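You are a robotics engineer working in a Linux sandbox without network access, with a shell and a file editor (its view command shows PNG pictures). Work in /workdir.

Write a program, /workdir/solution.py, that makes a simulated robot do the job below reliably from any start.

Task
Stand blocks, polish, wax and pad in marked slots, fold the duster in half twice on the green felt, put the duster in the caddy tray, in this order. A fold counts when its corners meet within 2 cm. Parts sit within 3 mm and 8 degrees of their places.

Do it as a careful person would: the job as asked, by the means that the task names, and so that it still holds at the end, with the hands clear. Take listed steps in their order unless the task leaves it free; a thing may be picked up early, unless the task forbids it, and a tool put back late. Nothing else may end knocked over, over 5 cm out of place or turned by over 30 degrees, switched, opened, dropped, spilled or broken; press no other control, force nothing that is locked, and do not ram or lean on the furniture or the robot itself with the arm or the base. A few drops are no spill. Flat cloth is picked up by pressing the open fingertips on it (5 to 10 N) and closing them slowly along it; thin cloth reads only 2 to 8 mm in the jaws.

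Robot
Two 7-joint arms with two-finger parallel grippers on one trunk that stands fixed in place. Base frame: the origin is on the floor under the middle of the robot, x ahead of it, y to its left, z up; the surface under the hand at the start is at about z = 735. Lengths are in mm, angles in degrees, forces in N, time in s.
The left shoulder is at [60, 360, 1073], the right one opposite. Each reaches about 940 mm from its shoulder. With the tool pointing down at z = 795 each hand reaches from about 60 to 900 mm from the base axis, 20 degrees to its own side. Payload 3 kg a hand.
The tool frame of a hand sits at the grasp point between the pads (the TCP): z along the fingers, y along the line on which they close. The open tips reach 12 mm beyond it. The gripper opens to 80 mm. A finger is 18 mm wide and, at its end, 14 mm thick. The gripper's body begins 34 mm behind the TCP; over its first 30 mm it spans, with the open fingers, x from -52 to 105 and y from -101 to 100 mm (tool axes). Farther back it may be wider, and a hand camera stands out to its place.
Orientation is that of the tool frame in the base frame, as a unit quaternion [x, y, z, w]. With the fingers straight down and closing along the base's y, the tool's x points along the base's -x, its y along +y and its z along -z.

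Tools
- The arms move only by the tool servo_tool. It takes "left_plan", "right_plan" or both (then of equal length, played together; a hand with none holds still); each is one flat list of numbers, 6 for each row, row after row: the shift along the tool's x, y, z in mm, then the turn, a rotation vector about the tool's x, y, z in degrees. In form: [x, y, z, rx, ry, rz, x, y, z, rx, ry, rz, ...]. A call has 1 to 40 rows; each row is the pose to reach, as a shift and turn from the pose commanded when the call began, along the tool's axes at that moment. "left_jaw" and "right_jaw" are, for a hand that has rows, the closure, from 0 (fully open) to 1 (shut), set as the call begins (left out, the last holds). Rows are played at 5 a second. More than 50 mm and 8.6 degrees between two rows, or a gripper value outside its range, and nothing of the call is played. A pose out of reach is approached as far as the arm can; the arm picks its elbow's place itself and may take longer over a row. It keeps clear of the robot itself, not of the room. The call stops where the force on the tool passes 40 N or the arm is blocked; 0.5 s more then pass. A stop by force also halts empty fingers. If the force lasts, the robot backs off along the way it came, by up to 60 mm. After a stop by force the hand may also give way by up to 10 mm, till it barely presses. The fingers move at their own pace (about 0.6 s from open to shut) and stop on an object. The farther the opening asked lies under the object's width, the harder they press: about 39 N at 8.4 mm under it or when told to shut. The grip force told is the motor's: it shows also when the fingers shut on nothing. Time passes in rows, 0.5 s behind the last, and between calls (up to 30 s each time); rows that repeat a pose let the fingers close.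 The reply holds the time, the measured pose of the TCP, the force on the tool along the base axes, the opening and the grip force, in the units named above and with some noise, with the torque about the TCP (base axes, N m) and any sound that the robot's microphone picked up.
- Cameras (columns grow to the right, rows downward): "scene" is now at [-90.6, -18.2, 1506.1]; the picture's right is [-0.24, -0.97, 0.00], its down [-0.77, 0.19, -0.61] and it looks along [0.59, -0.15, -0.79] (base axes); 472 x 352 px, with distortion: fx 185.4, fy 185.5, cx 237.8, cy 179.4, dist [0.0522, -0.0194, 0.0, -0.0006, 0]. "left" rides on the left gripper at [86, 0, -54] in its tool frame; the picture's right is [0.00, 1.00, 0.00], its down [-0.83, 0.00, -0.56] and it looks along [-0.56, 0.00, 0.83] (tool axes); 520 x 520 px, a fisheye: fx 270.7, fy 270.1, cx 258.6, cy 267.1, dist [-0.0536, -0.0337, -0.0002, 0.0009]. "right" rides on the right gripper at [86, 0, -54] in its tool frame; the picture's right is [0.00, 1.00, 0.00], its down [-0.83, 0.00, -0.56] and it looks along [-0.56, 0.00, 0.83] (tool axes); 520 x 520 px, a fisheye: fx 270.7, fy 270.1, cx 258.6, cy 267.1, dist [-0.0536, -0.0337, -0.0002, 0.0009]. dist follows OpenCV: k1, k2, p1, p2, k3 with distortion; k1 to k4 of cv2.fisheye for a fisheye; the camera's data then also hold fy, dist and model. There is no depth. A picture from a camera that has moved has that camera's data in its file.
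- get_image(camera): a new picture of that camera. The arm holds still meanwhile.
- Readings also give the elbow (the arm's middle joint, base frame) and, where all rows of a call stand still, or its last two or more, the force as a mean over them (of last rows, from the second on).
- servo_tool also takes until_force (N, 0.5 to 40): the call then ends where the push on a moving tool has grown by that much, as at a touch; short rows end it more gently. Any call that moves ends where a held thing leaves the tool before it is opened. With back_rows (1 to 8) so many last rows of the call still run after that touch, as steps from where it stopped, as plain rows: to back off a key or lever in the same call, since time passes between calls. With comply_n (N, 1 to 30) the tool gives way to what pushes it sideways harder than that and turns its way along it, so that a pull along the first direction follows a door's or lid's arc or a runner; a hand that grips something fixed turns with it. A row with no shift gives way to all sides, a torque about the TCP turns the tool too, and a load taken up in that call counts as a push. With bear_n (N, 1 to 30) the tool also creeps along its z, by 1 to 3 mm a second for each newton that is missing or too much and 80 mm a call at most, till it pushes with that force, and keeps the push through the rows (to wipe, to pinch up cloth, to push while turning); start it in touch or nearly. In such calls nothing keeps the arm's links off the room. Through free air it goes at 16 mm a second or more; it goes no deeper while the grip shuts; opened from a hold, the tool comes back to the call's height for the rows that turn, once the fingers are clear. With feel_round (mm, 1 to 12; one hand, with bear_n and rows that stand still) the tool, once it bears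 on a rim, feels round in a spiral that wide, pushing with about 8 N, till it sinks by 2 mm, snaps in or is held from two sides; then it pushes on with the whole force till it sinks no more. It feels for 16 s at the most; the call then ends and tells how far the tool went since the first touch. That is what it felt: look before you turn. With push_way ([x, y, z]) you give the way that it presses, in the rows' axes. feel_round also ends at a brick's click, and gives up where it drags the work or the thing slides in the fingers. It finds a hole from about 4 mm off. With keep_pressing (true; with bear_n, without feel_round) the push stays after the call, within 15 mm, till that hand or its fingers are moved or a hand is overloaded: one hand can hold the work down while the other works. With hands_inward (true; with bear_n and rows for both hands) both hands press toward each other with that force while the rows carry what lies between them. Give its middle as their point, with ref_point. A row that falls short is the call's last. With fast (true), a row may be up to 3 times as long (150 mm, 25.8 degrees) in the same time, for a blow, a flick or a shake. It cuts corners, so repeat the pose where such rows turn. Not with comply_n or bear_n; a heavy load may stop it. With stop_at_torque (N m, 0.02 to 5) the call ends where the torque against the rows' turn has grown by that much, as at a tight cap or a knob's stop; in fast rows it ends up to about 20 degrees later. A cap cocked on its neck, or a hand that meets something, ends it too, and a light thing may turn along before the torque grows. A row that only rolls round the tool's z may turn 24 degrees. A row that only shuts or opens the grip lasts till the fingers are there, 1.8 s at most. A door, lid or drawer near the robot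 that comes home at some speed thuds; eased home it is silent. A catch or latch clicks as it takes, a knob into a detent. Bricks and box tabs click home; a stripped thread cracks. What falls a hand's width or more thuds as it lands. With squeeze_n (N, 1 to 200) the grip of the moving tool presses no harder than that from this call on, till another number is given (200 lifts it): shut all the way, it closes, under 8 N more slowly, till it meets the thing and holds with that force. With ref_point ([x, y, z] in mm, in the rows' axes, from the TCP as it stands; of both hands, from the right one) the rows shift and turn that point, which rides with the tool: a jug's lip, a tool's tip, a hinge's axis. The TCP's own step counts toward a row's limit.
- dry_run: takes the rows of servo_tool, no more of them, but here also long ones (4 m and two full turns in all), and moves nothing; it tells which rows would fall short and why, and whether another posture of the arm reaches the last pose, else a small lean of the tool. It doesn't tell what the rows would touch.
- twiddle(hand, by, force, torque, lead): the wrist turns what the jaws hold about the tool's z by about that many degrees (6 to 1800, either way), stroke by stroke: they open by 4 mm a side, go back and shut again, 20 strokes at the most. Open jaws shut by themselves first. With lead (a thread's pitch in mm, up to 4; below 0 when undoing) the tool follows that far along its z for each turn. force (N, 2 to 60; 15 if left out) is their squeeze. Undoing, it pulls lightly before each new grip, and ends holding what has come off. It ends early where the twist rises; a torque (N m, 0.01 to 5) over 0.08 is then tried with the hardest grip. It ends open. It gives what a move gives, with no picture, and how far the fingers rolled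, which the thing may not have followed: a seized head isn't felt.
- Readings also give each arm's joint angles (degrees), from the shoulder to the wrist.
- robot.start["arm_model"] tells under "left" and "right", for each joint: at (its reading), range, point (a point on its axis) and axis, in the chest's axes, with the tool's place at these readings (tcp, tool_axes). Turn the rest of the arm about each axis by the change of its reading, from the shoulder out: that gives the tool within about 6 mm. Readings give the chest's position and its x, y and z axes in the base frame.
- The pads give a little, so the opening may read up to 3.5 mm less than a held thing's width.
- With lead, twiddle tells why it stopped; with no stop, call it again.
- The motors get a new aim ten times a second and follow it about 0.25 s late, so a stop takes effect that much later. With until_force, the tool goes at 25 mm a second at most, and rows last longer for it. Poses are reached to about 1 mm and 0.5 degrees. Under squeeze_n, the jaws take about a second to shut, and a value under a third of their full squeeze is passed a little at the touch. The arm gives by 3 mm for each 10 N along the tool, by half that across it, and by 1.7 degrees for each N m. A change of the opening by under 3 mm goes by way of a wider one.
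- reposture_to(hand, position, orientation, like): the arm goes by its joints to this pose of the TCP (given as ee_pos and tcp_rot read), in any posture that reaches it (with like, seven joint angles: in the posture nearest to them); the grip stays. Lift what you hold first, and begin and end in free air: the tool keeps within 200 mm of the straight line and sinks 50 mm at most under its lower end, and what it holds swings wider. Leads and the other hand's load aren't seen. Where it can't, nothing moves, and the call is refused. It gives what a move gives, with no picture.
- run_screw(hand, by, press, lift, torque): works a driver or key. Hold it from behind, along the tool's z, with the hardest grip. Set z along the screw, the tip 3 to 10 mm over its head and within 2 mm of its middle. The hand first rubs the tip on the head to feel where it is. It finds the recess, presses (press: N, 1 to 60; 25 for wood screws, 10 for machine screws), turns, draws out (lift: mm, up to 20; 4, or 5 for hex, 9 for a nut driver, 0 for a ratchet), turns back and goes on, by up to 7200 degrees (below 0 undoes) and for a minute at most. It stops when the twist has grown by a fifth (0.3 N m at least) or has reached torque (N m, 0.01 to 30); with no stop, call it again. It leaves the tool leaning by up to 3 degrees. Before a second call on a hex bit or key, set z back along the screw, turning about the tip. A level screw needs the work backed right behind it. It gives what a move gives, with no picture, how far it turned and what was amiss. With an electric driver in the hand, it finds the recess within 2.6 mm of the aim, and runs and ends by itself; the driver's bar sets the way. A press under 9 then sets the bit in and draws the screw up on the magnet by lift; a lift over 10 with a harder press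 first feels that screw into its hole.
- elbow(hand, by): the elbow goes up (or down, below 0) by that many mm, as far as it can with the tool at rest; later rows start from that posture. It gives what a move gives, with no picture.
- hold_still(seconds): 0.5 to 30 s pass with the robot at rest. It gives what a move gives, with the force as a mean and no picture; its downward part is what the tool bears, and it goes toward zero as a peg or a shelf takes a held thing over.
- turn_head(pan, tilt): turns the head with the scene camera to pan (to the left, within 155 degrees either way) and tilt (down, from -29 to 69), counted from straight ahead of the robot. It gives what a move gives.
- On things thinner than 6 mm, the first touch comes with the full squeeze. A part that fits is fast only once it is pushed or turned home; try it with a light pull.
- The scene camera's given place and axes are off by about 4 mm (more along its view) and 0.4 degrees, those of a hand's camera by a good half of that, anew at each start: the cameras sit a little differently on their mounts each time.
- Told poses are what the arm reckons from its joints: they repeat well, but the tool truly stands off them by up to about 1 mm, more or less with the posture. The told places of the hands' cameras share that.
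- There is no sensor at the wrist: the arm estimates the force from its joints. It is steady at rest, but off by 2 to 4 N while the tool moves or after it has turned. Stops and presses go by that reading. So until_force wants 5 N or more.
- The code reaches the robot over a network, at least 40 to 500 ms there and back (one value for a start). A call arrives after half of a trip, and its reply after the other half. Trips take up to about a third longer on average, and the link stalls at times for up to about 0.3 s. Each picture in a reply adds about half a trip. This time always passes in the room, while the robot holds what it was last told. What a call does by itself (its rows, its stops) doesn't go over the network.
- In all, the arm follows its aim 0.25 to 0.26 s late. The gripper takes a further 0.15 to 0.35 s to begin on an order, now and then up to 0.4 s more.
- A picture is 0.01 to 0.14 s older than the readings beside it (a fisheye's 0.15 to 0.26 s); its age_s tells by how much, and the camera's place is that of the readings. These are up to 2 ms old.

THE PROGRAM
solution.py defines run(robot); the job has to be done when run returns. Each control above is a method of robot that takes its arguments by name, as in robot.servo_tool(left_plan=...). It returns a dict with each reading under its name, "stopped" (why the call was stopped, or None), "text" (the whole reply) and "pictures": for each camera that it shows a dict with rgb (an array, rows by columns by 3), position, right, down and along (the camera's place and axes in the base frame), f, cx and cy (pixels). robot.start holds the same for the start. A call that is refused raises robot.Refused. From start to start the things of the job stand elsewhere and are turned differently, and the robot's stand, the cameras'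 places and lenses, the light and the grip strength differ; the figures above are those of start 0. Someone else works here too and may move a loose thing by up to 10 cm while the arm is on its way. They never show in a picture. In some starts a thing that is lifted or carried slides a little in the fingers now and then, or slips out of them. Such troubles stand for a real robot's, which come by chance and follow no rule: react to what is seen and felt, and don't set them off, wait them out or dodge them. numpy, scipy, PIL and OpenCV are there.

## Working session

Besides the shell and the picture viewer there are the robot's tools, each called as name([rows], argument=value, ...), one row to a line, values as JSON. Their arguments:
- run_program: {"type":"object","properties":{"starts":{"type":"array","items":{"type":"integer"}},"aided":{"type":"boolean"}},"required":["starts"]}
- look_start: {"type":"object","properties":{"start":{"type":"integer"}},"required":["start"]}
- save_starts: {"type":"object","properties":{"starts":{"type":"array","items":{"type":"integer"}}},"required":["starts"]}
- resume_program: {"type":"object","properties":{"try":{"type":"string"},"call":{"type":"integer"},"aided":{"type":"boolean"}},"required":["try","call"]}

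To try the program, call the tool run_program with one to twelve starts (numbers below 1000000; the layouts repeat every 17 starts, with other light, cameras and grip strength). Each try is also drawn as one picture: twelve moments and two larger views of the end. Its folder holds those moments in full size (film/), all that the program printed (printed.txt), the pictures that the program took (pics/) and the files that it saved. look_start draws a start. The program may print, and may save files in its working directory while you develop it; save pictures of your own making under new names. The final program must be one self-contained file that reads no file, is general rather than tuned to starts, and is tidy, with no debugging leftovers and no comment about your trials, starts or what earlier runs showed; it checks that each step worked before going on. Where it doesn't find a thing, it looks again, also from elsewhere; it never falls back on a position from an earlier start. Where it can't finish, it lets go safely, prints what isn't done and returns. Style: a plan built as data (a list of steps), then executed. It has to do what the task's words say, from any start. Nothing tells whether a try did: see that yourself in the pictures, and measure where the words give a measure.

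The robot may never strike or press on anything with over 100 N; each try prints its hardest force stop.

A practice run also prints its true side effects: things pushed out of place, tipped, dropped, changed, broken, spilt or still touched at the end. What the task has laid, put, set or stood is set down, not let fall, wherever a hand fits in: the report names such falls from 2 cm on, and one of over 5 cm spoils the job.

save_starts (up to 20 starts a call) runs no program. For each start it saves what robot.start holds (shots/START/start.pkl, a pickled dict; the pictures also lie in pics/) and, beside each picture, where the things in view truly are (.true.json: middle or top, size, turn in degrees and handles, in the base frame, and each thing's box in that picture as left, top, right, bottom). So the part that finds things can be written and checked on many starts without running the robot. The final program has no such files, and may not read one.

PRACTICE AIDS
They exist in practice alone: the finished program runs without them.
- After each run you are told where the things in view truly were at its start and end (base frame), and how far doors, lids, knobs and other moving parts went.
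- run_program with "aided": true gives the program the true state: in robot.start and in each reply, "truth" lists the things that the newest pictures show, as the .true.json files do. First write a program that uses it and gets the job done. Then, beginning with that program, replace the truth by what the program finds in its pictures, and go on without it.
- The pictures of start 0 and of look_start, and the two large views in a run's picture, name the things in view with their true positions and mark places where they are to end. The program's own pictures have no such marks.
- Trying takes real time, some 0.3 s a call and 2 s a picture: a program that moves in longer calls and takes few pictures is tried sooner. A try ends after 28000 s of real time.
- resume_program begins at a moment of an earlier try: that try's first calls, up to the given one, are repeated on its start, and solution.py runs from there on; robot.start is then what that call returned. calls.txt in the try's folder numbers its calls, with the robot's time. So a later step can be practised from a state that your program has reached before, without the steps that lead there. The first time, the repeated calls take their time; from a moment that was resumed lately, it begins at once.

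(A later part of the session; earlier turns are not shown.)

```bash
cd /workdir; cat dev/src/25_parts.py dev/src/30_caddy.py
```

```text
# ---------------------------------------------------------------- the parts and how they look

class Part:
    """A rigid part. Its frame lies in the middle of its foot, with z up along it."""
    name: str
    colour: str
    width: float        # between the jaws
    height: float
    grip_height: float
    skin: np.ndarray    # points of the surface
    normals: np.ndarray
    paints: np.ndarray  # the colours that each of them may show, joined by "|"
    rests: list         # the ways it can rest, upright first: its pose over the spot, and the yaws that differ

    def outline(self, eye):
        """Rows of a point and its tangent on the edges that show from the eye (in the part's frame)."""
        raise NotImplementedError

    def hint(self, view, spots):
        """How much the picture suggests that the part is on each of the spots."""
        return np.mean([sample(view.colour(self.colour), view.project(spots + z * UP)) for z in (8, 18, 32)], 0)

    def paint_match(self, view, pose, clear, shifts=np.zeros((1, 3))):
        """For each shift of the pose: the visible area of the part that has its colour, and all the visible area."""
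        facing = (unit(pose.inverse(view.eye.place) - self.skin) * self.normals).sum(1)
        right, visible = np.zeros(len(shifts)), np.zeros(len(shifts))
        for paint in np.unique(self.paints):
            chosen = (self.paints == paint) & (facing > 0.15)
            if chosen.any():
                pixels = view.project(pose(self.skin[chosen]) + shifts[:, None])
                seen = sample(clear, pixels) * facing[chosen]
                right += (seen * np.max([sample(view.colour(name), pixels) for name in paint.split("|")], 0)).sum(1)
                visible += seen.sum(1)
        return np.array([right, visible])

    def likeness(self, views, clears, pose, shifts=np.zeros((1, 3))):
        """For each shift of the pose, how much the pictures look like the part there, from 0 to 1."""
        paint, edge = np.zeros((2, len(shifts))), np.zeros((2, len(shifts)))
        for view, clear in zip(views, clears):
            paint += self.paint_match(view, pose, clear, shifts)
            edges = self.outline(pose.inverse(view.eye.place))[::2]
            _, normals = edge_pixels(view, pose, edges[:, :3], edges[:, 3:])
            doubled = np.column_stack([normals[:, 0] ** 2 - normals[:, 1] ** 2, 2 * normals.prod(1)])
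            pixels = view.project(pose(edges[:, :3]) + shifts[:, None])
            seen = sample(clear, pixels)
            edge += [(seen * (sample(view.edges, pixels) * doubled).sum(-1)).sum(1), seen.sum(1)]
        return paint[0] / (paint[1] + 3) * np.maximum(edge[0], 0) / (edge[1] + 4)

    def fit(self, views, clears, pose, sigma, frame=np.eye(3), reaches=(6, 4, 2.5), pivot=0.0):
        """The exact pose near a given one, and the share of the part's edges that were found.

        sigma tells how far it may shift along and turn about the axes of frame, round its point at height pivot.
        """
        def moved(change):
            lever = Pose(pivot * UP, np.eye(3))
            return (pose @ lever).nudged(change, frame) @ lever.inverse

        def sighting(view, clear, change):
            edges = self.outline(moved(change).inverse(view.eye.place))
            pixels, normals = edge_pixels(view, moved(change), edges[:, :3], edges[:, 3:])
            seen = sample(clear, pixels) > 0.99
            return view, lambda c: view.project(moved(c)(edges[seen, :3])), normals[seen], None

        change, support = fit_edges(lambda c: [sighting(*pair, c) for pair in zip(views, clears)], sigma, reaches)
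        return moved(change), support

    def settle(self, views, clears, spot, rests, span=12.0):
        """The likeliest resting pose within span of a spot on the table, and its likeness."""
        shifts = at(grid(*[np.linspace(-span, span, 9)] * 2).reshape(-1, 2), 0.0)
        guesses = []
        for rest, yaws in rests:
            for yaw in yaws:
                pose = Pose(spot, spin(yaw)) @ rest
                scores = self.likeness(views, clears, pose, shifts)
                guesses.append((scores.max(), pose.shifted(shifts[scores.argmax()])))
        guesses.sort(key=lambda guess: -guess[0])
        poses = [self.fit(views, clears, pose, (5, 5, 0, 0, 0, 10))[0] for _, pose in guesses[:3]]
        return max(((pose, self.agreement(views, clears, pose)) for pose in poses), key=lambda found: found[1])

    def agreement(self, views, clears, pose):
        """Like likeness, but each camera may be a little off."""
        shifts = at(grid(*[np.linspace(-3, 3, 5)] * 2).reshape(-1, 2), 0.0)
        scores = [self.likeness([view], [clear], pose, shifts).max() for view, clear in zip(views, clears)]
        shown = [sample(clear, view.project(pose(self.skin))).mean() ** 2 for view, clear in zip(views, clears)]
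        return float(np.dot(scores, shown) / max(sum(shown), 0.5))

    def search(self, views, clears, spots, rests):
        """The likeliest resting pose on a grid of spots, and its likeness."""
        seen = [sample(clear, view.project(spots + 30 * UP)) for view, clear in zip(views, clears)]
        hints = sum(self.hint(view, spots) * shown for view, shown in zip(views, seen)) / (sum(seen) + 0.5)
        hints = ndimage.gaussian_filter(hints, 1.5)
        found = []
        while len(found) < 4 and not any(score > 0.55 for _, score in found):
            spot = spots[np.unravel_index(hints.argmax(), hints.shape)]
            hints[norm(spots - spot) < 20] = 0
            found.append(self.settle(views, clears, spot, rests))
        return max(found, key=lambda match: match[1])


class Block(Part):
    """A sanding block, with its grit printed in white on top."""
    SIZE = np.array([50.0, 20.0, 60.0])
    BEVEL = 0.4
    width, height, grip_height = 20.0, 60.0, 48.0

    def __init__(self, colour):
        self.name, self.colour = f"{colour} block", colour
        skin, normals, paints = [], [], []
        for axis, side in itertools.product(range(3), (-1, 1)):
            spans = [[side * size / 2] if i == axis else np.linspace(3 - size / 2, size / 2 - 3, int(size / 6))
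                     for i, size in enumerate(self.SIZE)]
            face = list(itertools.product(*spans))
            skin += face
            normals += [side * np.eye(3)[axis]] * len(face)
            paints += [f"printed {colour}" if (axis, side) == (2, 1) else colour] * len(face)
        self.skin, self.normals, self.paints = np.array(skin) + 30 * UP, np.array(normals), np.array(paints)
        self.rests = [(Pose(high / 2 * UP, turn(tip)) @ Pose(-30 * UP, np.eye(3)), range(0, 180, 12))
                      for high, tip in ((60, (0, 0, 0)), (20, (90, 0, 0)), (50, (0, 90, 0)))]

    def outline(self, eye):
        half, eye = self.SIZE / 2 - self.BEVEL, eye - 30 * UP
        edges = []
        for (i, j), si, sj in itertools.product(((0, 1), (0, 2), (1, 2)), (-1, 1), (-1, 1)):
            if si * eye[i] > half[i] or sj * eye[j] > half[j]:
                middle, along = (si * np.eye(3)[i] + sj * np.eye(3)[j]) * half + 30 * UP, np.eye(3)[3 - i - j] * half
                edges.append(line_edge(middle - along, middle + along))
        return np.vstack(edges)


class Round(Part):
    """A round part, given from its foot up by (radius, height, colour of the surface up to there)."""

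    def __init__(self, name, grip_height, bevel, profile):
        self.name, self.grip_height, self.bevel, self.colour = name, grip_height, bevel, profile[0][2]
        self.width, self.height = 2.0 * profile[0][0], float(profile[-1][1])
        knots = np.array([(profile[0][0], 0.0)] + [knot[:2] for knot in profile], float)
        self.bands = [(a, b, -across(unit(b - a))) for a, b in zip(knots, knots[1:])]
        skin, normals, paints = [], [], []
        for (a, b, normal), (_, _, paint) in zip(self.bands, profile):
            rings = max(1, round(norm(b - a) / 6))
            for radius, z in a + (np.arange(rings)[:, None] + 0.5) / rings * (b - a):
                out = way(np.linspace(0, 360, max(3, int(radius)), endpoint=False))
                skin.append(at(radius * out, z))
                normals.append(at(normal[0] * out, normal[1]))
                paints += [paint] * len(out)
        self.skin, self.normals, self.paints = np.vstack(skin), np.vstack(normals), np.array(paints)
        lying = Pose(self.width / 2 * UP, turn((0, 90, 0))) @ Pose(-knots[1, 1] / 2 * UP, np.eye(3))
        self.rests = [(Pose(np.zeros(3), np.eye(3)), [0]), (lying, range(0, 360, 12))]

    def outline(self, eye):
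        def faces_eye(points, normal):
            return ((eye - points) * at(normal[0] * unit(points[:, :2]), normal[1])).sum(1) > 0

        edges, below = [], np.array([0.0, -1.0])
        for a, b, normal in self.bands:
            if a[0] > 5:
                bevel = self.bevel if a[1] == 0 else 0.0
                ring = circle_edge(0.0, a[0] - bevel, a[1] + bevel, int(2 * a[0]))
                edges.append(ring[faces_eye(ring[:, :3], normal) | faces_eye(ring[:, :3], below)])
            if a[0] == b[0] and 5 < a[0] < norm(eye[:2]) and b[1] - a[1] > 5:
                for side in (-1, 1):
                    limb = a[0] * way(heading(eye) + side * np.degrees(np.arccos(a[0] / norm(eye[:2]))))
                    edges.append(line_edge(at(limb, a[1]), at(limb, b[1])))
            below = normal
        edges = np.vstack(edges)
        sight = edges[:, None, :3] + np.arange(4.0, 40.0, 3.0)[:, None] * unit(eye - edges[:, :3])[:, None]
        hidden = np.zeros(len(edges), bool)
        for a, b, _ in self.bands:
            hidden |= ((sight[..., 2] > a[1]) & (sight[..., 2] < b[1]) & (norm(sight[..., :2]) < b[0] - 1.0)).any(1)
        return edges[~hidden]


class Bottle(Round):
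    """A white bottle, best told from the grey table by its black cap."""

    def hint(self, view, spots):
        cap = sample(view.colour("black"), view.project(spots + (self.height - 6) * UP))
        bright = view.colour("white") * ramp(view.hsv[2] / (cv2.blur(view.hsv[2], (41, 41)) + 1e-3), 0.8, 1.3)
        shoulder = [sample(bright, view.project(spots + at(15 * way(angle), 72.0))) for angle in range(0, 360, 60)]
        return cap * np.mean(shoulder, 0)


class Tin(Round):
    """A yellow tin, told from the duster by its metal lid."""

    def hint(self, view, spots):
        def yellow(points):
            return sample(view.colour("yellow"), view.project(points))

        towards = at(unit((view.eye.place - spots)[..., :2]), 0.0)
        lid = np.max([yellow(spots + at(14 * way(angle), self.height)) for angle in range(0, 360, 60)], 0)
        return (1 - lid) * np.mean([yellow(spots + 22 * towards + z * UP) for z in (10, 25, 40)], 0)


BLOCKS = [Block(colour) for colour in ("purple", "red", "orange", "green", "blue")]
POLISH = Bottle("polish", 64.0, 0.0, [(18, 70, "white"), (10, 78, "white"), (10, 94, "black"), (0, 94, "black")])
WAX = Tin("wax", 44.0, 0.6, [(22, 48.5, "yellow"), (22, 53.5, "white|black"), (0, 53.5, "white|black")])
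PAD = Round("pad", 46.0, 0.45, [(20, 52, "pink"), (13, 53, "pink"), (13, 56, "black"), (2, 56, "black"),
                                (2, 76, "white|black")])
PARTS = BLOCKS + [POLISH, WAX, PAD]
# ---------------------------------------------------------------- the caddy

class Caddy:
    """The caddy's shape. Its frame lies in the middle of its top, with x from the slots towards the tray."""
    SIZE = np.array([396.0, 240.0])
    TOP_Z = TABLE_Z + 34.0
    SLOT_DEPTH = 26.0
    SLOT_SIZE = np.array([51.1, 21.1])
    SLOTS = [np.array([-150.5, y]) for y in (94.0, 47.0, 0.0, -47.0, -94.0)]
    HOLES = [(np.array([-71.4, y]), radius) for y, radius in ((78.0, 18.5), (0.0, 22.5), (-78.0, 20.5))]
    LABELS = ([(slot - (37.0, 0.0), np.array([15.0, 40.7])) for slot in SLOTS]
              + [(hole - (34.0, 0.0), np.array([15.7, 50.6])) for hole, _ in HOLES])
    TRAY = np.array([84.0, 0.0, -28.0])
    TRAY_SIZE = np.array([216.0, 228.0])
    RIMS = np.vstack([rectangle_edges(slot, size, 3.0) for slot, size in zip(SLOTS, itertools.repeat(SLOT_SIZE))]
                     + [circle_edge(*hole) for hole in HOLES])
    EDGES = np.vstack([RIMS] + [rectangle_edges(*label) + (0, 0, 0.6, 0, 0, 0) for label in LABELS])

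    @classmethod
    def pattern(cls, points):
        off = (abs(points) - cls.SIZE / 2).max(-1)
        plan = 1.0 * (off < 0) - 1.0 * ((off >= 0) & (off < 20))
        for middle, size in cls.LABELS + [(slot, cls.SLOT_SIZE) for slot in cls.SLOTS]:
            plan[(abs(points - middle) < size / 2).all(-1)] = -1.0
        for middle, radius in cls.HOLES:
            plan[norm(points - middle) < radius] = -1.0
        return plan

    @classmethod
    def find(cls, views):
        """The caddy's rough pose, or None."""
        def lit_wood(view):
            value = view.hsv[2]
            lit = ramp(value / (cv2.blur(value, (41, 41)) + 1e-3), 0.6, 0.85)
            return (2 * view.colour("wood") * lit - 1).astype(np.float32)

        pose, score = match_plan(views, cls.TOP_Z, lit_wood, cls.pattern, range(-180, 180, 3))
        return pose if score > 0.25 else None

    @classmethod
    def snap(cls, view, pose, clear):
        """The pose near a given one that best lays the slots on the picture's dark patches."""
        rims, out = cls.RIMS[::3, :3], at(-across(cls.RIMS[::3, 3:]), 0.0)
        shifts = at(grid(*[np.arange(-21, 22, 2.0)] * 2).reshape(-1, 2), 0.0)
        brightness = np.ascontiguousarray(view.tones[..., 0])
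        guesses = []
        for yaw in np.arange(-7.5, 7.6, 1.5):
            turned = Pose(pose.place, spin(yaw) @ pose.axes)
            outer, inner = (view.project(turned(rims + side * out) + shifts[:, None]) for side in (2.5, -2.5))
            contrast = np.clip(sample(brightness, outer) - sample(brightness, inner), -0.5, 0.5)
            scores = (contrast * sample(clear, inner)).sum(1)
            guesses.append((scores.max(), turned.shifted(shifts[scores.argmax()])))
        return max(guesses, key=lambda guess: guess[0])[1]

    @classmethod
    def sighting(cls, view, pose, clear, pixels_of):
        pixels, normals = edge_pixels(view, pose, cls.EDGES[:, :3], cls.EDGES[:, 3:])
        seen = sample(clear, pixels) > 0.99
        is_rim = np.arange(len(cls.EDGES)) < len(cls.RIMS)
        return view, lambda change: pixels_of(view, change, cls.EDGES[seen, :3]), normals[seen], is_rim[seen]

    @classmethod
    def track(cls, view, pose, hidden_by=()):
        """The caddy's exact pose near a given one, and the share of its edges that were found."""
        def refined(guess):
            def pixels_of(_, change, points):
                return view.project(guess.nudged(change)(points))

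            change, support = fit_edges(lambda c: [cls.sighting(view, guess.nudged(c), clear, pixels_of)],
                                        (5, 5, 0.7, 0.15, 0.15, 2), (7, 4, 2.5))
            return guess.nudged(change), support

        clear = view.clear_of(hidden_by)
        level = Pose(at(pose.place, cls.TOP_Z), spin(heading(pose.axes[:, 0])))
        fits = [refined(level)]
        if fits[0][1] < 0.7:
            fits.append(refined(cls.snap(view, level, clear)))
        return max(fits, key=lambda fit: fit[1])

    @classmethod
    def calibrate(cls, views, pose):
        """From several views of one hand: the caddy's pose, how that camera sits off its mount, and the support."""
        def pixels_of(view, change, points):
            return view.project(pose.nudged(change[:6])(points), view.remounted(change[6:]))

        def sightings(change):
            for view in views:
                view.eye = view.remounted(change[6:])
            return [cls.sighting(view, pose.nudged(change[:6]), view.clear, pixels_of) for view in views]

        pose = cls.snap(views[0], pose, views[0].clear)
        change, support = fit_edges(sightings, (8, 8, 0, 0, 0, 3, 1, 1, 3, 0.1, 0.1, 0.1), (12, 10, 6, 3, 2.5))
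        return pose.nudged(change[:6]), change[6:], support

    @classmethod
    def read_labels(cls, views, pose, parts):
        """Pairs each part with the slot or hole whose label has the part's colour. Gives their middles by name."""
        middles = cls.SLOTS + [hole for hole, _ in cls.HOLES]
        spots = grid(np.linspace(-0.4, 0.4, 7), np.linspace(-0.45, 0.45, 19))
        suits = np.zeros((len(parts), len(middles)))
        for (i, part), (j, (middle, size)) in itertools.product(enumerate(parts), enumerate(cls.LABELS)):
            if isinstance(part, Block) == (j < len(cls.SLOTS)):
                points = pose(at(middle + spots * size, 0.0))
                suits[i, j] = 1 + np.mean([sample(view.colour(part.colour), view.project(points)) for view in views])
        return {parts[i].name: middles[j] for i, j in zip(*linear_sum_assignment(-suits))}
```

```bash
cd /workdir; cat dev/src/40_arms.py dev/src/50_bench.py
```

```text
# ---------------------------------------------------------------- the arms

HANDS = ("left", "right")
SIDE = {"left": 1.0, "right": -1.0}
OTHER = {"left": "right", "right": "left"}
SHOULDER = {hand: np.array([60.0, 360.0 * SIDE[hand], 1073.0]) for hand in HANDS}
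CAMERA = np.array([86.0, 0.0, -54.0])
FINGERS_DOWN = np.diag([-1.0, 1.0, -1.0])
TIP = 12.5
FULLY_OPEN = 80.0
TRAVEL_Z = TABLE_Z + 135.0


def tool_pose(place, yaw=0.0, pitch=0.0):
    """Fingers down, the camera looking towards yaw; pitch swings the fingertips that way."""
    return Pose(np.array(place, float), spin(yaw) @ FINGERS_DOWN @ turn((0.0, pitch, 0.0)))


def camera_pose(eye, yaw=0.0, pitch=0.0):
    """The tool's pose that brings its camera to eye."""
    return tool_pose(eye, yaw, pitch) @ Pose(-CAMERA, np.eye(3))


def easy_yaw(hand, place):
    """The yaw in the middle of the wrist's range."""
    return heading(place - SHOULDER[hand]) - 45.0 * SIDE[hand]


def yaw_of(hand, pose):
    """The tool's yaw, counted the way round that the wrist can go."""
    easy = easy_yaw(hand, pose.place)
    return easy + wrap(heading(pose.axes[:, 1]) - 90.0 - easy)


def stretch(hand, pose):
    """How far the wrist is from the shoulder."""
    flange = pose((0.0, 0.0, -207.0)) - SHOULDER[hand]
    return norm(flange - 88.0 * unit(flange - (flange @ pose.axes[:, 2]) * pose.axes[:, 2]))


def in_reach(hand, pose):
    return stretch(hand, pose) < 692.0 and abs(yaw_of(hand, pose) - easy_yaw(hand, pose.place)) < 152.0


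def hand_clearance(pose, opening, points):
    """The least distance between the points and a hand at the pose."""
    half = opening / 2
    boxes = [((-9.5, -half - 14, -34), (9.5, half + 14, TIP)), ((-11, -half - 20, -34), (11, half + 20, -5)),
             ((-12, -half - 27, -34), (12, half + 27, -12)), ((-23, -102, -110), (23, 102, -34)),
             ((-53, -20, -110), (0, 20, -41)), ((0, -20, -90), (92, 20, -46)), ((0, -20, -90), (108, 20, -58)),
             ((-50, -95, -250), (50, 95, -105))]
    local = pose.inverse(points)
    return min(box_distance(local, *box).min(initial=100.0) for box in boxes)


def line(start, end, step=40.0, twist=8.0):
    """Poses from just after start to end, at most step and twist apart."""
    count = max(norm(end.place - start.place) / step, norm(turn_vector(start.axes.T @ end.axes)) / twist, 1)
    return [start.towards(end, share) for share in np.linspace(0, 1, int(np.ceil(count)) + 1)[1:]]


def swing(hand, start, end, step=40.0):
    """Like line, but turning the way round that the wrist can go."""
    first, last = yaw_of(hand, start), yaw_of(hand, end)
    unturned = Pose(end.place, spin(first - last) @ end.axes)
    lean = norm(turn_vector(start.axes.T @ unturned.axes))
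    count = int(np.ceil(max(norm(end.place - start.place) / step, (abs(last - first) + lean) / 8.2, 1)))
    return [start.towards(unturned, share).nudged(np.r_[np.zeros(5), (last - first) * share])
            for share in np.linspace(0, 1, count + 1)[1:]]


class Arms:
    """Moves the hands by poses in the base frame and keeps the latest readings."""
    ROWS = 40

    def __init__(self, robot):
        self.robot = robot
        self.readings = dict(robot.start)
        self.mount_error = {hand: np.zeros(6) for hand in HANDS}

    def pose(self, hand):
        return Pose(np.array(self.readings[f"{hand}_ee_pos"], float),
                    Rotation.from_quat(self.readings[f"{hand}_tcp_rot"]).as_matrix())

    def opening(self, hand):
        return float(self.readings[f"{hand}_width"])

    def view(self, camera, reply):
        picture = reply["pictures"][camera]
        if camera not in HANDS:
            return View(picture)
        return View(picture, self.pose(camera), self.opening(camera), self.mount_error[camera])

    def look(self, camera):
        return self.view(camera, self.robot.get_image(camera=camera))

    def servo(self, **order):
        """One call of the servo. Gives why it stopped early, or None."""
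        reply = self.robot.servo_tool(**order)
        self.readings.update(reply)
        return reply["stopped"]

    def follow(self, paths, opening=None, **options):
        """Plays a list of poses for each given hand, all in the same time. Gives why it stopped early, or None."""
        count = max(map(len, paths.values()))
        paths = {hand: self.spread([self.pose(hand), *path], count) for hand, path in paths.items()}
        for first in range(0, count, self.ROWS):
            order = dict(options)
            for hand, path in paths.items():
                rows = [path[first].inverse @ pose for pose in path[first + 1:first + 1 + self.ROWS]]
                order[f"{hand}_plan"] = [float(n) for row in rows for n in (*row.place, *turn_vector(row.axes))]
                if opening is not None:
                    order[f"{hand}_jaw"] = float(np.clip(1 - opening / FULLY_OPEN, 0.0, 1.0))
            stopped = self.servo(**order)
            if stopped:
                return stopped
        return None

    @staticmethod
    def spread(path, count):
        """The same path in count steps."""
        marks = np.linspace(0, len(path) - 1, count + 1)[:-1]
        return [path[int(mark)].towards(path[int(mark) + 1], mark % 1) for mark in marks] + path[-1:]

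    def move(self, goals, step=40.0, opening=None, **options):
        """Moves each given hand straight to its goal and lets it come to rest."""
        paths = {hand: swing(hand, self.pose(hand), goal, step) for hand, goal in goals.items()}
        count = max(map(len, paths.values()))
        return self.follow({hand: self.spread([self.pose(hand), *path], count)[1:] + path[-1:]
                            for hand, path in paths.items()}, opening, **options)

    def travel(self, goals, opening=None):
        """Takes empty hands to their goals, first rising clear of everything on the table."""
        low = {hand: self.pose(hand).at_height(TRAVEL_Z) for hand in goals if self.pose(hand).place[2] < TRAVEL_Z - 5}
        if low:
            self.move(low)
        for _ in range(2):
            self.move(goals, 45.0, opening)
            short = [hand for hand, goal in goals.items() if not self.is_at(hand, goal)]
            if not short:
                return True
            for hand in short:
                self.unwind(hand)
        return False

    def is_at(self, hand, goal):
        off = goal.inverse @ self.pose(hand)
        return norm(off.place) < 8.0 and norm(turn_vector(off.axes)) < 3.0

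    def touch(self, hand, goal, force=7.0, step=5.0):
        """Moves slowly towards the goal; tells whether the hand met something on the way."""
        return bool(self.follow({hand: line(self.pose(hand), goal, step)}, until_force=force))

    def grip(self, hands, opening, rows=1, **options):
        return self.follow({hand: [self.pose(hand)] * rows for hand in hands}, opening, **options)

    def trim(self, hand, goal):
        """Brings the hand to the goal as nearly as its joints allow."""
        for _ in range(5):
            self.move({hand: goal}, 10.0)
            off = self.pose(hand).place - goal.place
            if norm(off[:2]) < 0.3 and abs(off[2]) < 1.0:
                return

    def unwind(self, hand):
        """Brings an empty arm back into its plain posture, elbow up, high over the table."""
        self.move({hand: self.pose(hand).at_height(max(self.pose(hand).place[2], TABLE_Z + 270))})
        goal = tool_pose(at(SHOULDER[hand] + (400, 0, 0), TABLE_Z + 290))
        try:
            self.readings.update(self.robot.reposture_to(
                hand=hand, position=goal.place.tolist(), like=[0, -15, 0, 140, 0, 55, 0],
                orientation=Rotation.from_matrix(goal.axes).as_quat().tolist()))
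        except self.robot.Refused as refusal:
            print(f"The {hand} arm keeps its posture: {refusal}")

    def is_wound_up(self, hand):
        return abs(self.readings[f"{hand}_joint angles"][2]) > 75.0

    def park(self, *hands):
        """Takes hands to their own sides, out of each other's way and clear of the work."""
        goals = {hand: tool_pose((420.0, 540.0 * SIDE[hand], TABLE_Z + 270)) for hand in hands}
        away = {hand: goal for hand, goal in goals.items() if not self.is_at(hand, goal)}
        if away:
            self.travel(away)

    def make_room_for(self, hand):
        if self.pose(OTHER[hand]).place[1] * SIDE[hand] > (-250.0 if hand == "left" else -500.0):
            self.park(OTHER[hand])
        if self.is_wound_up(hand):
            self.unwind(hand)
# ---------------------------------------------------------------- what is where

FOUND = 0.25  # the likeness from which a part counts as seen


class Bench:
    """Where the felt, the caddy and the parts are, as last seen."""

    def __init__(self, arms):
        self.arms = arms
        self.felt = self.caddy = None
        self.slots = {}
        self.poses = {}
        self.duster = np.zeros((0, 3))

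    def find_furniture(self):
        """Finds the felt and the caddy, and measures the right camera's mounting against the caddy."""
        arms = self.arms
        views = [arms.view(camera, arms.robot.start) for camera in arms.robot.start["pictures"]]
        for x, y in ((None, None), (330, 330), (480, 200), (380, 520)):
            if x:
                arms.travel({hand: camera_pose((x, y * SIDE[hand], TABLE_Z + 430), 0, 15) for hand in HANDS})
                views = [arms.look(camera) for camera in ("scene", *HANDS)]
            self.felt, self.caddy = find_felt(views), Caddy.find(views)
            if self.felt and self.caddy and self.measure_caddy():
                return
        raise StepFailed("the felt and the caddy were not both found")

    def measure_caddy(self):
        arms = self.arms
        arms.make_room_for("right")
        views = [self.view_from("right", self.caddy, eye, yaw, pitch) for eye, yaw, pitch in
                 (((-130, 0, 190), 0, 20), ((-80, 70, 160), -70, 0), ((-80, -70, 160), 80, 0))]
        pose, mount_error, support = Caddy.calibrate(views, Caddy.find(views) or self.caddy)
        if support < 0.6:
            return False
        self.caddy, arms.mount_error["right"] = pose, mount_error
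        self.slots = Caddy.read_labels(views, pose, PARTS)
        return True

    def view_from(self, hand, frame, eye, yaw=0.0, pitch=15.0):
        """A picture from a place given in a frame on the table."""
        self.arms.travel({hand: frame @ camera_pose(eye, yaw, pitch)}, FULLY_OPEN)
        return self.arms.look(hand)

    def ground(self, points):
        """The points, brought to the height of what lies under them: table, felt, caddy or tray."""
        on_felt, on_caddy = (frame.inverse(at(points, 0.0))[..., :2] for frame in (self.felt, self.caddy))
        return at(points, np.select(
            [(abs(on_caddy - Caddy.TRAY[:2]) < Caddy.TRAY_SIZE / 2).all(-1), (abs(on_caddy) < Caddy.SIZE / 2).all(-1),
             (abs(on_felt) < FELT_SIDE / 2).all(-1)], [Caddy.TOP_Z + Caddy.TRAY[2], Caddy.TOP_Z, FELT_Z], TABLE_Z))

    def spots(self, middle, half_x, half_y):
        return self.ground(middle[:2] + grid(np.arange(-half_x, half_x, 4), np.arange(-half_y, half_y, 4)))

    def seat(self, part):
        """The pose of the part when it stands in its slot."""
        return self.caddy @ Pose(at(self.slots[part.name], -Caddy.SLOT_DEPTH), np.eye(3))

    def is_seated(self, part):
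        pose = self.poses.get(part)
        return bool(pose) and pose.tilt < 6 and norm(pose.place - self.seat(part).place) < 5.0

    def clouds(self, but=None):
        return {part: pose(part.skin) for part, pose in self.poses.items() if part is not but}

    def clear_for(self, view, part, place):
        """Where the picture isn't taken up by other parts that are nearer than the place."""
        far = norm((place - view.eye.place)[:2])
        return view.clear_of(cloud for cloud in self.clouds(but=part).values()
                             if norm((cloud.mean(0) - view.eye.place)[:2]) < far and norm(cloud.mean(0) - place) < 150)

    def survey(self, wanted=PARTS):
        """Looks over the table for all loose parts, from further places while a wanted one isn't seen."""
        rounds = [[("left", (-150, 290, 290)), ("left", (20, 220, 290)), ("right", (-90, 40, 280))],
                  [("right", (-110, -300, 290)), ("right", (10, -130, 260))],
                  [("right", (40, 100, 210)), ("left", (-180, 170, 210)), ("left", (-30, 360, 210))]]
        missing = [part for part in PARTS if not self.is_seated(part)]
        spots, views = self.spots(self.felt.place, 360, 520), []
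        for part in missing:
            self.poses.pop(part, None)
        for stations in rounds:
            for hand, eye in stations:
                self.arms.make_room_for(hand)
                views.append(self.view_from(hand, self.felt, eye))
            for rests, part in itertools.product((1, None), missing):
                if part not in self.poses:
                    self.search(part, views, spots, rests)
            if all(part in self.poses for part in wanted):
                break
        self.duster = duster_cloud(views, spots, self.clouds().values())

    def search(self, part, views, spots, rests=None):
        """Looks for a part in the pictures and notes its pose. With rests=1, only for one clearly upright."""
        pose, score = part.search(views, [view.clear for view in views], spots, part.rests[:rests])
        clears = [self.clear_for(view, part, pose.place) for view in views]
        score = max(score, part.agreement(views, clears, pose))
        crowded = any(norm((cloud - pose(part.skin).mean(0))).min() < 8 for cloud in self.clouds(but=part).values())
        if score > FOUND * (1.5 if rests else 1.0) and not crowded:
            self.poses[part] = pose

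    def recheck(self, part, view):
        """Corrects a loose part's pose from a close picture, or forgets it if the part is not about there."""
        pose = self.poses.pop(part)
        clears = [self.clear_for(view, part, pose.place)]
        pose, _ = part.fit([view], clears, pose, (5, 5, 0, 0, 0, 6), reaches=(12, 8, 5, 3))
        pose, support = part.fit([view], clears, pose, (2, 2, 0.5, 1, 1, 2), reaches=(4, 2.5))
        if support > 0.5 and part.agreement([view], clears, pose) > FOUND:
            self.poses[part] = pose
        else:
            self.search(part, [view], self.spots(pose.place, 130, 130))

    def recheck_around(self, target, view):
        """Rechecks a part and those of its loose neighbours that the picture shows well."""
        middle = self.poses[target].place
        for part, pose in list(self.poses.items()):
            near = norm(pose.place - middle) < 130 and not self.is_seated(part)
            if part is target or near and sample(self.clear_for(view, part, pose.place),
                                                 view.project(pose(part.skin))).mean() > 0.9:
                self.recheck(part, view)

    def track_caddy(self, view, held=()):
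        """Corrects the caddy's pose, and that of the parts in it, from a picture. Tells whether it was seen."""
        seated = [part for part in PARTS if self.is_seated(part)]
        hidden_by = [cloud[cloud[:, 2] > Caddy.TOP_Z - 4] for part, cloud in self.clouds().items() if part in seated]
        pose, support = Caddy.track(view, self.caddy, [*hidden_by, *held])
        if support < 0.6:
            pose, support = Caddy.track(view, Caddy.find([view]) or self.caddy, held)
            support *= 1 + 0.07 * len(seated)
        if support < 0.6:
            return False
        self.caddy = pose
        self.poses.update({part: self.seat(part) for part in seated})
        return True

    def check_seated(self, part, view):
        """Looks whether the part stands at the bottom of its slot, and notes it if so."""
        self.poses[part] = self.seat(part)
        self.track_caddy(view)
        seat = self.poses.pop(part)
        sunk = view.silhouette(seat(part.skin[part.skin[:, 2] > Caddy.SLOT_DEPTH + 3]))
        clears = [self.clear_for(view, part, seat.place) * cv2.dilate(sunk, np.ones((9, 9), np.uint8))]
        pose, _ = part.fit([view], clears, seat, (1, 1, 3, 1, 1, 1))
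        if norm(pose.place - seat.place) < 4.0 and part.agreement([view], clears, pose) > FOUND:
            self.poses[part] = seat


def duster_cloud(views, spots, parts):
    """Points of the duster: where all pictures that see a point show yellow, away from the parts."""
    points = at(spots[::2, ::2].reshape(-1, 3), TABLE_Z + 12)
    for view in views:
        pixels = view.project(points)
        points = points[sample(view.colour("yellow"), pixels) + 0.5 > sample(view.clear, pixels)]
    points = points[sum(sample(view.clear, view.project(points)) for view in views) > 1.5]
    for cloud in parts:
        points = points[norm((points - cloud.mean(0))[:, :2]) > 28]
    return np.vstack([points, points + 25 * UP])
```

```bash
cd /workdir; cat dev/src/55_stand.py dev/dbg.py dev/x_parts.py dev/lib.py dev/vis.py dev/mont.py dev/t3.py
```

```text
# ---------------------------------------------------------------- standing the parts in the caddy

@dataclass
class Grasp:
    hand: str
    hold: Pose      # the tool in the part's frame
    width: float
    final: bool     # whether the part can go into its slot held like this

    @property
    def opening(self):
        return self.width + 14.0


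class Stander:
    """Stands parts in their slots. Only the right hand reaches those; other grasps bring a part to the felt first."""

    def __init__(self, arms, bench):
        self.arms, self.bench = arms, bench

    def stand(self, part):
        bench = self.bench
        for _ in range(9):
            if not bench.is_seated(part) and any(other not in bench.poses for other in PARTS):
                bench.survey()
            if bench.is_seated(part):
                return
            if part not in bench.poses:
                self.look_into_slot(part)
                if part not in bench.poses:
                    raise StepFailed(f"the {part.name} is nowhere to be seen")
                continue
            target, grasp = self.next_move(part)
            if self.pick(target, grasp):
                if target is part and grasp.final:
                    self.insert(part, grasp)
                else:
                    self.set_aside(target, grasp)
        if not bench.is_seated(part):
            raise StepFailed(f"the {part.name} would not go into its slot")

    def next_move(self, part):
        """The part and a grasp for it or, where it is hemmed in, a neighbour to take out of the way."""
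        bench = self.bench
        distance = {other: norm(pose.place - bench.poses[part].place) for other, pose in bench.poses.items()}
        for target in sorted(distance, key=distance.get):
            if distance[target] < 140 and not bench.is_seated(target):
                grasp = self.best_grasp(target)
                if grasp:
                    return target, grasp
        raise StepFailed(f"no hand can get at the {part.name}")

    @staticmethod
    def holds(part, pose):
        """Ways to hold the part: the tool's pose, the width between the jaws and whether it suits the slot."""
        if pose.tilt < 20:
            place = pose(part.grip_height * UP)
            if isinstance(part, Round):
                return [(tool_pose(place, yaw), part.width, True) for yaw in range(0, 360, 10)]
            yaw = heading(pose.axes[:, 0])
            return [(tool_pose(place, yaw + 90 * i), part.SIZE[1 - i % 2], i % 2 == 0) for i in range(4)]
        place = pose(0.72 * part.grip_height * UP + 7 * UP)
        width = part.width if isinstance(part, Round) or abs(pose.axes[2, 0]) > 0.7 else part.SIZE[0]
        lowest = place[2] - (part.width / 2 if width == part.width else 10.0) + 17.0
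        return [(tool_pose(at(place, max(place[2], lowest)), heading(pose.axes[:, 2]), -46.0), width, False)]

    def best_grasp(self, part):
        bench, pose = self.bench, self.bench.poses[part]
        others = np.vstack([np.zeros((0, 3)), *bench.clouds(but=part).values()])
        rated = []
        for hand, (tool, width, suits_slot) in itertools.product(HANDS, self.holds(part, pose)):
            grasp = Grasp(hand, pose.inverse @ tool, width, suits_slot and hand == "right")
            if in_reach(hand, tool) and in_reach(hand, tool.at_height(TRAVEL_Z)):
                room = hand_clearance(tool, grasp.opening, others)
                if room > 3.0:
                    twist = abs(yaw_of(hand, tool) - (90.0 if isinstance(part, Round) and hand == "right" else 0.0))
                    soft_room = hand_clearance(tool, grasp.opening, bench.duster)
                    rated.append((min(room, 14) + 0.5 * min(soft_room, 12) + 9 * grasp.final - 0.012 * twist, grasp))
        return max(rated, key=lambda pair: pair[0])[1] if rated else None

    def pick(self, part, grasp):
        """Looks at the part from close above, then takes it. Tells whether the hand holds it."""
        arms, bench, hand = self.arms, self.bench, grasp.hand
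        arms.make_room_for(hand)
        planned = bench.poses[part] @ grasp.hold
        if not arms.travel({hand: planned.at_height(TRAVEL_Z)}, grasp.opening):
            return False
        known = set(bench.poses)
        bench.recheck_around(part, arms.look(hand))
        if set(bench.poses) != known:
            return False
        tool = min((hold[0] for hold in self.holds(part, bench.poses[part])),
                   key=lambda pose: norm(turn_vector(pose.axes.T @ planned.axes)))
        others = np.vstack([np.zeros((0, 3)), *bench.clouds(but=part).values()])
        if (norm(tool.place - planned.place) > 12 or norm(turn_vector(tool.axes.T @ planned.axes)) > 15
                or hand_clearance(tool, grasp.opening, others) < 2.0):
            return False
        above = tool.at_height(bench.poses[part](part.skin)[:, 2].max() + TIP + 12)
        arms.move({hand: tool.at_height(TRAVEL_Z - 5)})
        if not arms.touch(hand, above, 8.0) and not arms.touch(hand, tool, 8.0):
            arms.grip([hand], 0.0)
            if abs(arms.opening(hand) - grasp.width + 1) < 3.5:
                grasp.hold = bench.poses.pop(part).inverse @ arms.pose(hand)
                return True
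            arms.grip([hand], max(grasp.opening, arms.opening(hand) + 10))
        arms.move({hand: arms.pose(hand).at_height(TRAVEL_Z)})
        del bench.poses[part]
        return False

    def is_holding(self, grasp):
        return abs(self.arms.opening(grasp.hand) - grasp.width + 1) < 5.0

    def carry(self, grasp, goal):
        """Takes the held part over the goal (a pose of the tool), no higher than it must. Tells if it's still held."""
        arms, bench, hand = self.arms, self.bench, grasp.hand
        start, hang = arms.pose(hand), grasp.hold.place[2] + 22.0
        path = [start, *swing(hand, start, goal, 25.0)]
        heights = []
        for pose in path:
            tops = [bench.ground(pose.place[:2] + 60 * way(np.arange(0, 360, 45)))[:, 2].max()]
            for cloud in (*bench.clouds().values(), bench.duster + 30 * UP):
                tops.append(cloud[norm((cloud - pose.place)[:, :2]) < 125, 2].max(initial=0.0))
            heights.append(max(tops) + hang)
        heights[-1] = max(heights[-1], goal.place[2])
        rows = np.arange(len(path))
        path = [pose.at_height((heights - 15.0 * abs(rows - i)).max()) for i, pose in enumerate(path)]
        stopped = arms.follow({hand: line(start, path[0], 20.0) + path[1:] + path[-1:]})
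        if stopped and self.is_holding(grasp):
            arms.move({hand: arms.pose(hand).at_height(max(heights))}, 20.0)
            arms.move({hand: goal.at_height(max(heights))}, 25.0)
        return self.is_holding(grasp)

    def measure_hold(self, part, grasp, view, height_sigma=0.7):
        """Corrects, from a picture, how the part sits in the jaws. Tells whether it was seen there."""
        def fitted(guess, sigma):
            pose, support = part.fit([view], [view.clear], guess, sigma, view.tool.axes, pivot=grasp.hold.place[2])
            return support * part.likeness([view], [view.clear], pose)[0], support, pose

        expected = view.tool @ grasp.hold.inverse
        fits = [fitted(expected, (2, 1, height_sigma, 1, 3, 1.5))]
        if fits[0][1] < 0.75:
            shifts = at(grid(np.arange(-20, 21, 2), np.arange(-8, 25, 2)).reshape(-1, 2), 0.0)[:, (0, 2, 1)]
            shifts = shifts @ view.tool.axes.T
            leaning = [view.tool @ Pose(np.zeros(3), turn((0, lean, 0))) @ grasp.hold.inverse
                       for lean in range(-24, 25, 4)]
            scores = np.array([part.likeness([view], [view.clear], pose, shifts) for pose in leaning])
            for i in np.argsort(-scores.max(1))[:3]:
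                merit, support, pose = fitted(leaning[i].shifted(shifts[scores[i].argmax()]), (3, 1, 3, 1, 4, 1.5))
                fits.append((0.9 * merit, support, pose))
        merit, _, pose = max(fits, key=lambda fit: fit[0])
        if merit > 0.15:
            grasp.hold = pose.inverse @ view.tool
        return merit > 0.15

    def tool_for(self, part, grasp, goal, yaw):
        """The tool's pose that brings the held part to the goal, with the part turned so as to come nearest to yaw."""
        off = wrap(yaw + 90.0 - heading((goal @ grasp.hold).axes[:, 1]))
        twist = off if isinstance(part, Round) else 180.0 * round(off / 180.0)
        return goal @ Pose(np.zeros(3), spin(twist)) @ grasp.hold

    def over_slot(self, part, grasp, gap):
        """The tool's pose at which the part's foot is that far over the rim of its slot."""
        yaw = heading(self.bench.caddy.axes[:, 0]) + (90.0 if isinstance(part, Round) else 0.0)
        return self.tool_for(part, grasp, self.bench.seat(part), yaw).shifted((Caddy.SLOT_DEPTH + gap) * UP)

    def sight(self, part, grasp):
        """Measures the held part and the caddy in one picture. Tells whether both were seen."""
        view = self.arms.look(grasp.hand)
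        return (self.measure_hold(part, grasp, view)
                and self.bench.track_caddy(view, [(view.tool @ grasp.hold.inverse)(part.skin)]))

    def insert(self, part, grasp):
        """Stands the held part in its slot or, failing that, on the felt."""
        arms, hand = self.arms, grasp.hand
        if not self.carry(grasp, self.over_slot(part, grasp, 25.0)):
            return
        seated = False
        if self.sight(part, grasp) or self.sight_from_higher(part, grasp):
            arms.move({hand: self.over_slot(part, grasp, 0.0).at_height(arms.pose(hand).place[2])})
            seated = any(self.is_holding(grasp) and self.try_slot(part, grasp, feel)
                         for feel in (False, False, False, True, True))
        if seated:
            arms.grip([hand], grasp.width + 8.0)
            arms.move({hand: arms.pose(hand).at_height(TRAVEL_Z + 10)}, 20.0)
            self.bench.check_seated(part, arms.look(hand))
        elif self.is_holding(grasp):
            self.set_aside(part, grasp)
        else:
            self.look_into_slot(part)

    def sight_from_higher(self, part, grasp):
        self.arms.move({grasp.hand: self.arms.pose(grasp.hand).at_height(TABLE_Z + 270)}, 25.0)
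        return self.sight(part, grasp)

    def try_slot(self, part, grasp, feel):
        """Lines the part up by sight and lowers it. Tells whether it reached the bottom of the slot."""
        arms, hand = self.arms, grasp.hand

        def depth():
            return self.over_slot(part, grasp, 0.0).place[2] - arms.pose(hand).place[2]

        def lower(force):
            arms.touch(hand, arms.pose(hand).shifted((depth() - Caddy.SLOT_DEPTH - 4.0) * UP), force, 3.0)

        arms.move({hand: self.over_slot(part, grasp, 9.0)}, 15.0)
        if not self.is_holding(grasp) or not self.sight(part, grasp):
            return False
        arms.trim(hand, self.over_slot(part, grasp, 2.5))
        lower(8.0)
        if feel and depth() < 4.0:
            arms.grip([hand], None, rows=5, bear_n=6.0, feel_round=3.0)
        for force in (10.0, 14.0):
            if 2.0 < depth() < Caddy.SLOT_DEPTH - 2.5:
                lower(force)
        return depth() > Caddy.SLOT_DEPTH - 2.5

    def look_into_slot(self, part):
        self.arms.make_room_for("right")
        slot = self.bench.seat(part)
        self.bench.check_seated(part, self.bench.view_from("right", slot, (-50, 0, 220), 0.0, 10.0))

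    def set_aside(self, part, grasp):
        """Stands the held part on a free spot of the felt, where the right hand can take it."""
        arms, bench, hand = self.arms, self.bench, grasp.hand
        others = np.vstack([bench.duster, *bench.clouds().values(), bench.caddy.place])
        rated = []
        for spot in bench.felt(at(grid(np.arange(-120, 121, 30), np.arange(-90, 121, 30)).reshape(-1, 2), 0.0)):
            room = norm((others - spot)[:, :2]).min()
            for yaw in range(-180, 180, 30):
                tool = Pose(spot, spin(yaw)) @ grasp.hold
                if in_reach(hand, tool) and 300 < stretch(hand, tool) < 660:
                    effort = abs(yaw_of(hand, tool) - yaw_of(hand, arms.pose(hand))) + norm(spot - arms.pose(hand).place)
                    merit = min(room, 110) + 4 * min(hand_clearance(tool, grasp.opening, others), 25) - 0.05 * effort
                    rated.append((merit, Pose(spot, spin(yaw))))
        goal = max(rated, key=lambda pair: pair[0])[1]
        if not self.carry(grasp, goal @ grasp.hold):
            return
        self.measure_hold(part, grasp, arms.look(hand))
        tool = goal @ grasp.hold
        arms.move({hand: tool.shifted(12 * UP)}, 20.0)
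        arms.touch(hand, tool.shifted(-6 * UP), 6.0, 3.0)
        held = self.is_holding(grasp)
        arms.grip([hand], grasp.opening)
        arms.move({hand: arms.pose(hand).at_height(TRAVEL_Z)}, 20.0)
        if held:
            bench.poses[part] = goal

# ---- development only
import pickle as _pk, time as _tm, sys as _sys
np.set_printoptions(suppress=True, precision=1, linewidth=200)
_T0 = _tm.time(); _S = dict(n=0, calls=0, truth={}, arms=None)
def _log(*a):
    print('[%d %.0fs w%.0f]' % (_S['calls'], _S['arms'].readings['time'] if _S['arms'] else 0, _tm.time() - _T0), *a, file=_LOG); _LOG.flush()
_LOG = open('log.txt', 'w')
def _note(rep):
    _S['calls'] += 1
    for t in rep.get('truth') or []: _S['truth'][t['name']] = t
def _look(self, camera):
    rep = self.robot.get_image(camera=camera); _note(rep); _S['arms'] = self
    who = _sys._getframe(1).f_code.co_name
    d = {k: v for k, v in self.readings.items() if k not in ('pictures', 'arm_model', 'text')}; d.update(rep)
    if camera in HANDS: d['fix'] = self.mount_error[camera]
    _pk.dump(d, open('p%03d_%s_%s.pkl' % (_S['calls'], camera, who.strip('<>')), 'wb'))
    return self.view(camera, rep)
Arms.look = _look
def _servo(self, **order):
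    rep = self.robot.servo_tool(**order); _note(rep); _S['arms'] = self
    self.readings.update(rep)
    extra = [l for l in rep['text'].split('\n') if any(w in l for w in ('sound', 'heard', 'short', 'felt', 'slid', 'left the'))]
    if rep['stopped'] or extra:
        hs = [h for h in HANDS if h + '_plan' in order]
        _log('   stop:', (rep['stopped'] or '').split('; the commanded')[0].replace('the force on the tool changed by as much as was asked', 'touch'), [e[:200] for e in extra], *[(self.pose(h).place, self.opening(h)) for h in hs])
    return rep['stopped']
Arms.servo = _servo
def _fmt(v):
    if isinstance(v, Part): return v.name
    if isinstance(v, Pose): return 'P(%s %s)' % (v.place, turn_vector(v.axes))
    if isinstance(v, Grasp): i = v.hold.inverse; return 'G(%s w%.0f %s foot %s up %s)' % (v.hand, v.width, v.final, i.place, np.degrees(i.axes[:2, 2]))
    if isinstance(v, View): return 'V'
    if isinstance(v, (tuple, list)): return '(' + ', '.join(map(_fmt, v[:8])) + ')'
    if isinstance(v, dict): return '{' + ', '.join('%s: %s' % (_fmt(a), _fmt(b)) for a, b in v.items()) + '}'
    if isinstance(v, np.ndarray): return str(v).replace('\n', '') if v.size < 14 else 'arr'
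    if isinstance(v, float): return '%.2f' % v
    return str(v)[:200]
def _tr(part):
    t = next((t for n, t in _S['truth'].items() if part.name.split()[0] in n.split() and 'foot_top_z' in t), None)
    return t and 'TRUE %s yaw %s tilt %s' % (t['centre'], t['yaw'], t['tilt'])
def _trace(cls, name, after=None):
    f = getattr(cls, name)
    def g(self, *a, **k):
        r = f(self, *a, **k)
        if name == 'unwind': _S['calls'] += 1
        _log(name, _fmt(a), '->', _fmt(r), after(self, *a) if after else '')
        return r
    setattr(cls, name, g)
_pp = lambda s, p, *a: '%s %s' % (_fmt(s.poses.get(p)), _tr(p))
_trace(Arms, 'unwind', lambda s, h: s.readings[h + '_joint angles'])
_trace(Bench, 'measure_caddy', lambda s: _fmt((s.felt, s.caddy, s.arms.mount_error['right'])))
for _n in ('search', 'recheck', 'check_seated'): _trace(Bench, _n, _pp)
_trace(Bench, 'survey')
_trace(Bench, 'track_caddy', lambda s, *a: _fmt(s.caddy))
for _n in ('pick', 'measure_hold', 'try_slot', 'set_aside', 'stand'): _trace(Stander, _n, lambda s, p, *a: _tr(p))
_trace(Stander, 'carry')
def run(robot):
    arms = Arms(robot); bench = Bench(arms); st = Stander(arms, bench)
    bench.find_furniture()
    try:
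        for p in PARTS: st.stand(p)
    except StepFailed as e: print(e)
    arms.make_room_for('right'); arms.park(*HANDS)
    for h in HANDS: arms.grip([h], 80)
    print('calls', _S['calls'])
import glob as _g
for _f in sorted(_g.glob('/workdir/dev/src/*.py')): exec(compile(open(_f).read(), _f, 'exec'))
from data import *
from vis import save, tile
np.set_printoptions(suppress=True, precision=2, linewidth=200)
def mkview(rep, cam=None, fix=np.zeros(6)):
    cam = cam or next(iter(rep['pictures']))
    if cam == 'scene': return View(rep['pictures'][cam])
    p = rep['pictures'][cam]
    if cam + '_ee_pos' in rep:
        return View(p, Pose(np.array(rep[cam + '_ee_pos']), Rotation.from_quat(rep[cam + '_tcp_rot']).as_matrix()), rep[cam + '_width'], rep.get('fix', fix))
    A = np.array([p['right'], p['down'], p['along']]).T @ np.array([[0, 1, 0], [-.8269, 0, -.5623], [-.5623, 0, .8269]])
    return View(p, Pose(p['position'] - A @ [85.2, 0.2, -54.4], A), rep.get('w', 80), fix)
def draw(view, pts, im=None, col=(255, 0, 255), k=2):
    im = cv2.resize(view.rgb, None, fx=k, fy=k, interpolation=cv2.INTER_CUBIC) if im is None else im
    for u, v in view.project(pts): cv2.circle(im, (int(round((u + .5) * k - .5)), int(round((v + .5) * k - .5))), 1, col, -1)
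    return im
import numpy as np, cv2, pickle
def load(f):
    d = pickle.load(open(f, 'rb')); return next(iter(d['pictures'].values())), d
def project(pic, P):
    P = np.asarray(P, float)
    d = (P - pic['position']) @ np.array([pic['right'], pic['down'], pic['along']]).T
    k = pic['dist']
    r = np.hypot(d[..., 0], d[..., 1]) + 1e-9
    if pic['model'] == 'fisheye':
        t = np.arctan2(r, d[..., 2]); t = np.minimum(t, 1.3)
        s = t * (1 + k[0] * t**2 + k[1] * t**4 + k[2] * t**6 + k[3] * t**8) / r
        x, y = d[..., 0] * s, d[..., 1] * s
    else:
        a, b = d[..., 0] / d[..., 2], d[..., 1] / d[..., 2]; q = a * a + b * b
        s = 1 + k[0] * q + k[1] * q * q + k[4] * q**3
        x = a * s + 2 * k[2] * a * b + k[3] * (q + 2 * a * a); y = b * s + k[2] * (q + 2 * b * b) + 2 * k[3] * a * b
    return np.stack([pic['f'] * x + pic['cx'], pic['fy'] * y + pic['cy']], -1)
def rect(pic, o, u, v, ur, vr, res, grid=None):
    U, V = np.meshgrid(np.arange(*ur, res), np.arange(*vr, res))
    P = np.array(o, float) + U[..., None] * np.array(u, float) + V[..., None] * np.array(v, float)
    uv = project(pic, P).astype(np.float32)
    im = cv2.remap(pic['rgb'], uv[..., 0], uv[..., 1], cv2.INTER_CUBIC)
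    if grid:
        ov = im.copy()
        for a in range(int(np.ceil(ur[0] / grid) * grid), int(ur[1]), grid):
            c = int(round((a - ur[0]) / res)); cv2.line(ov, (c, 0), (c, im.shape[0]), (0, 255, 255), 1)
        for a in range(int(np.ceil(vr[0] / grid) * grid), int(vr[1]), grid):
            c = int(round((a - vr[0]) / res)); cv2.line(ov, (0, c), (im.shape[1], c), (0, 255, 255), 1)
        im = cv2.addWeighted(im, .75, ov, .25, 0)
        for a in range(int(np.ceil(ur[0] / grid) * grid), int(ur[1]), grid):
            cv2.putText(im, str(a), (int((a - ur[0]) / res), 10), 0, .35, (255, 0, 0))
        for a in range(int(np.ceil(vr[0] / grid) * grid), int(vr[1]), grid):
            cv2.putText(im, str(a), (0, int((a - vr[0]) / res)), 0, .35, (255, 0, 0))
    return im
def save(f, im): cv2.imwrite(f, np.ascontiguousarray(im[..., ::-1]) if im.ndim == 3 else im)
def tile(ims, cols):
    ims = [i if i.ndim == 3 else np.dstack([i] * 3) for i in ims]
    h = max(i.shape[0] for i in ims); w = max(i.shape[1] for i in ims)
    M = np.zeros((h * ((len(ims) + cols - 1) // cols), w * cols, 3), np.uint8)
    for k, i in enumerate(ims): M[k // cols * h:k // cols * h + i.shape[0], k % cols * w:k % cols * w + i.shape[1]] = i
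    return M
#!/usr/bin/env python3
"""mont.py out cols scale files..."""
import sys, pickle
from PIL import Image, ImageDraw
def load(f):
    if f.endswith('.pkl'):
        d = pickle.load(open(f, 'rb'))
        return Image.fromarray(next(iter(d['pictures'].values()))['rgb'])
    return Image.open(f).convert('RGB')
out, cols, sc, *fs = sys.argv[1:]
cols = int(cols); sc = float(sc)
ims = [load(f) for f in fs]
ims = [im.resize((int(im.width * sc), int(im.height * sc)), Image.LANCZOS) for im in ims]
w = max(i.width for i in ims); h = max(i.height for i in ims)
M = Image.new('RGB', (w * cols, h * ((len(ims) + cols - 1) // cols)))
for i, im in enumerate(ims):
    ImageDraw.Draw(im).text((2, 2), fs[i].split('/')[-1][:-4], fill=(255, 80, 255))
    M.paste(im, (i % cols * w, i // cols * h))
M.save(out)
from lib import *
import time
N=dict(zip('purple red orange green blue polish wax pad'.split(),PARTS))
sets=[(d,[mkview(rd(f)) for f in sorted(glob.glob(f'../runs/005_start{d}/*survey.pkl'))],truth(rd(f'../runs/005_start{d}/p001_left_survey.pkl'))) for d in (17,21,25)]
sets+=[(s,[mkview(r,c) for c in ('left','right')],th) for s,r,th in shots()]
for s,V,th in sets:
    t=time.time(); f=np.array(th['felt']['top']); spots=at(grid(np.arange(-260,330,4),np.arange(-200,440,4))+f[:2],736.)
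    o=[]
    for k,P in N.items():
        p,sc=P.search(V,[v.clear for v in V],spots,P.rests[:1]); e=norm(p.place[:2]-th[k]['centre'][:2])
        o.append('%s %.0f/%.0f %.2f%s'%(k[:3],e,abs(wrap(heading(p.axes[:,0])-th[k]['yaw']-90,180))*(P in BLOCKS),sc,'!!' if e>8 else ''))
    print(s,' | '.join(o),round(time.time()-t,1))
```

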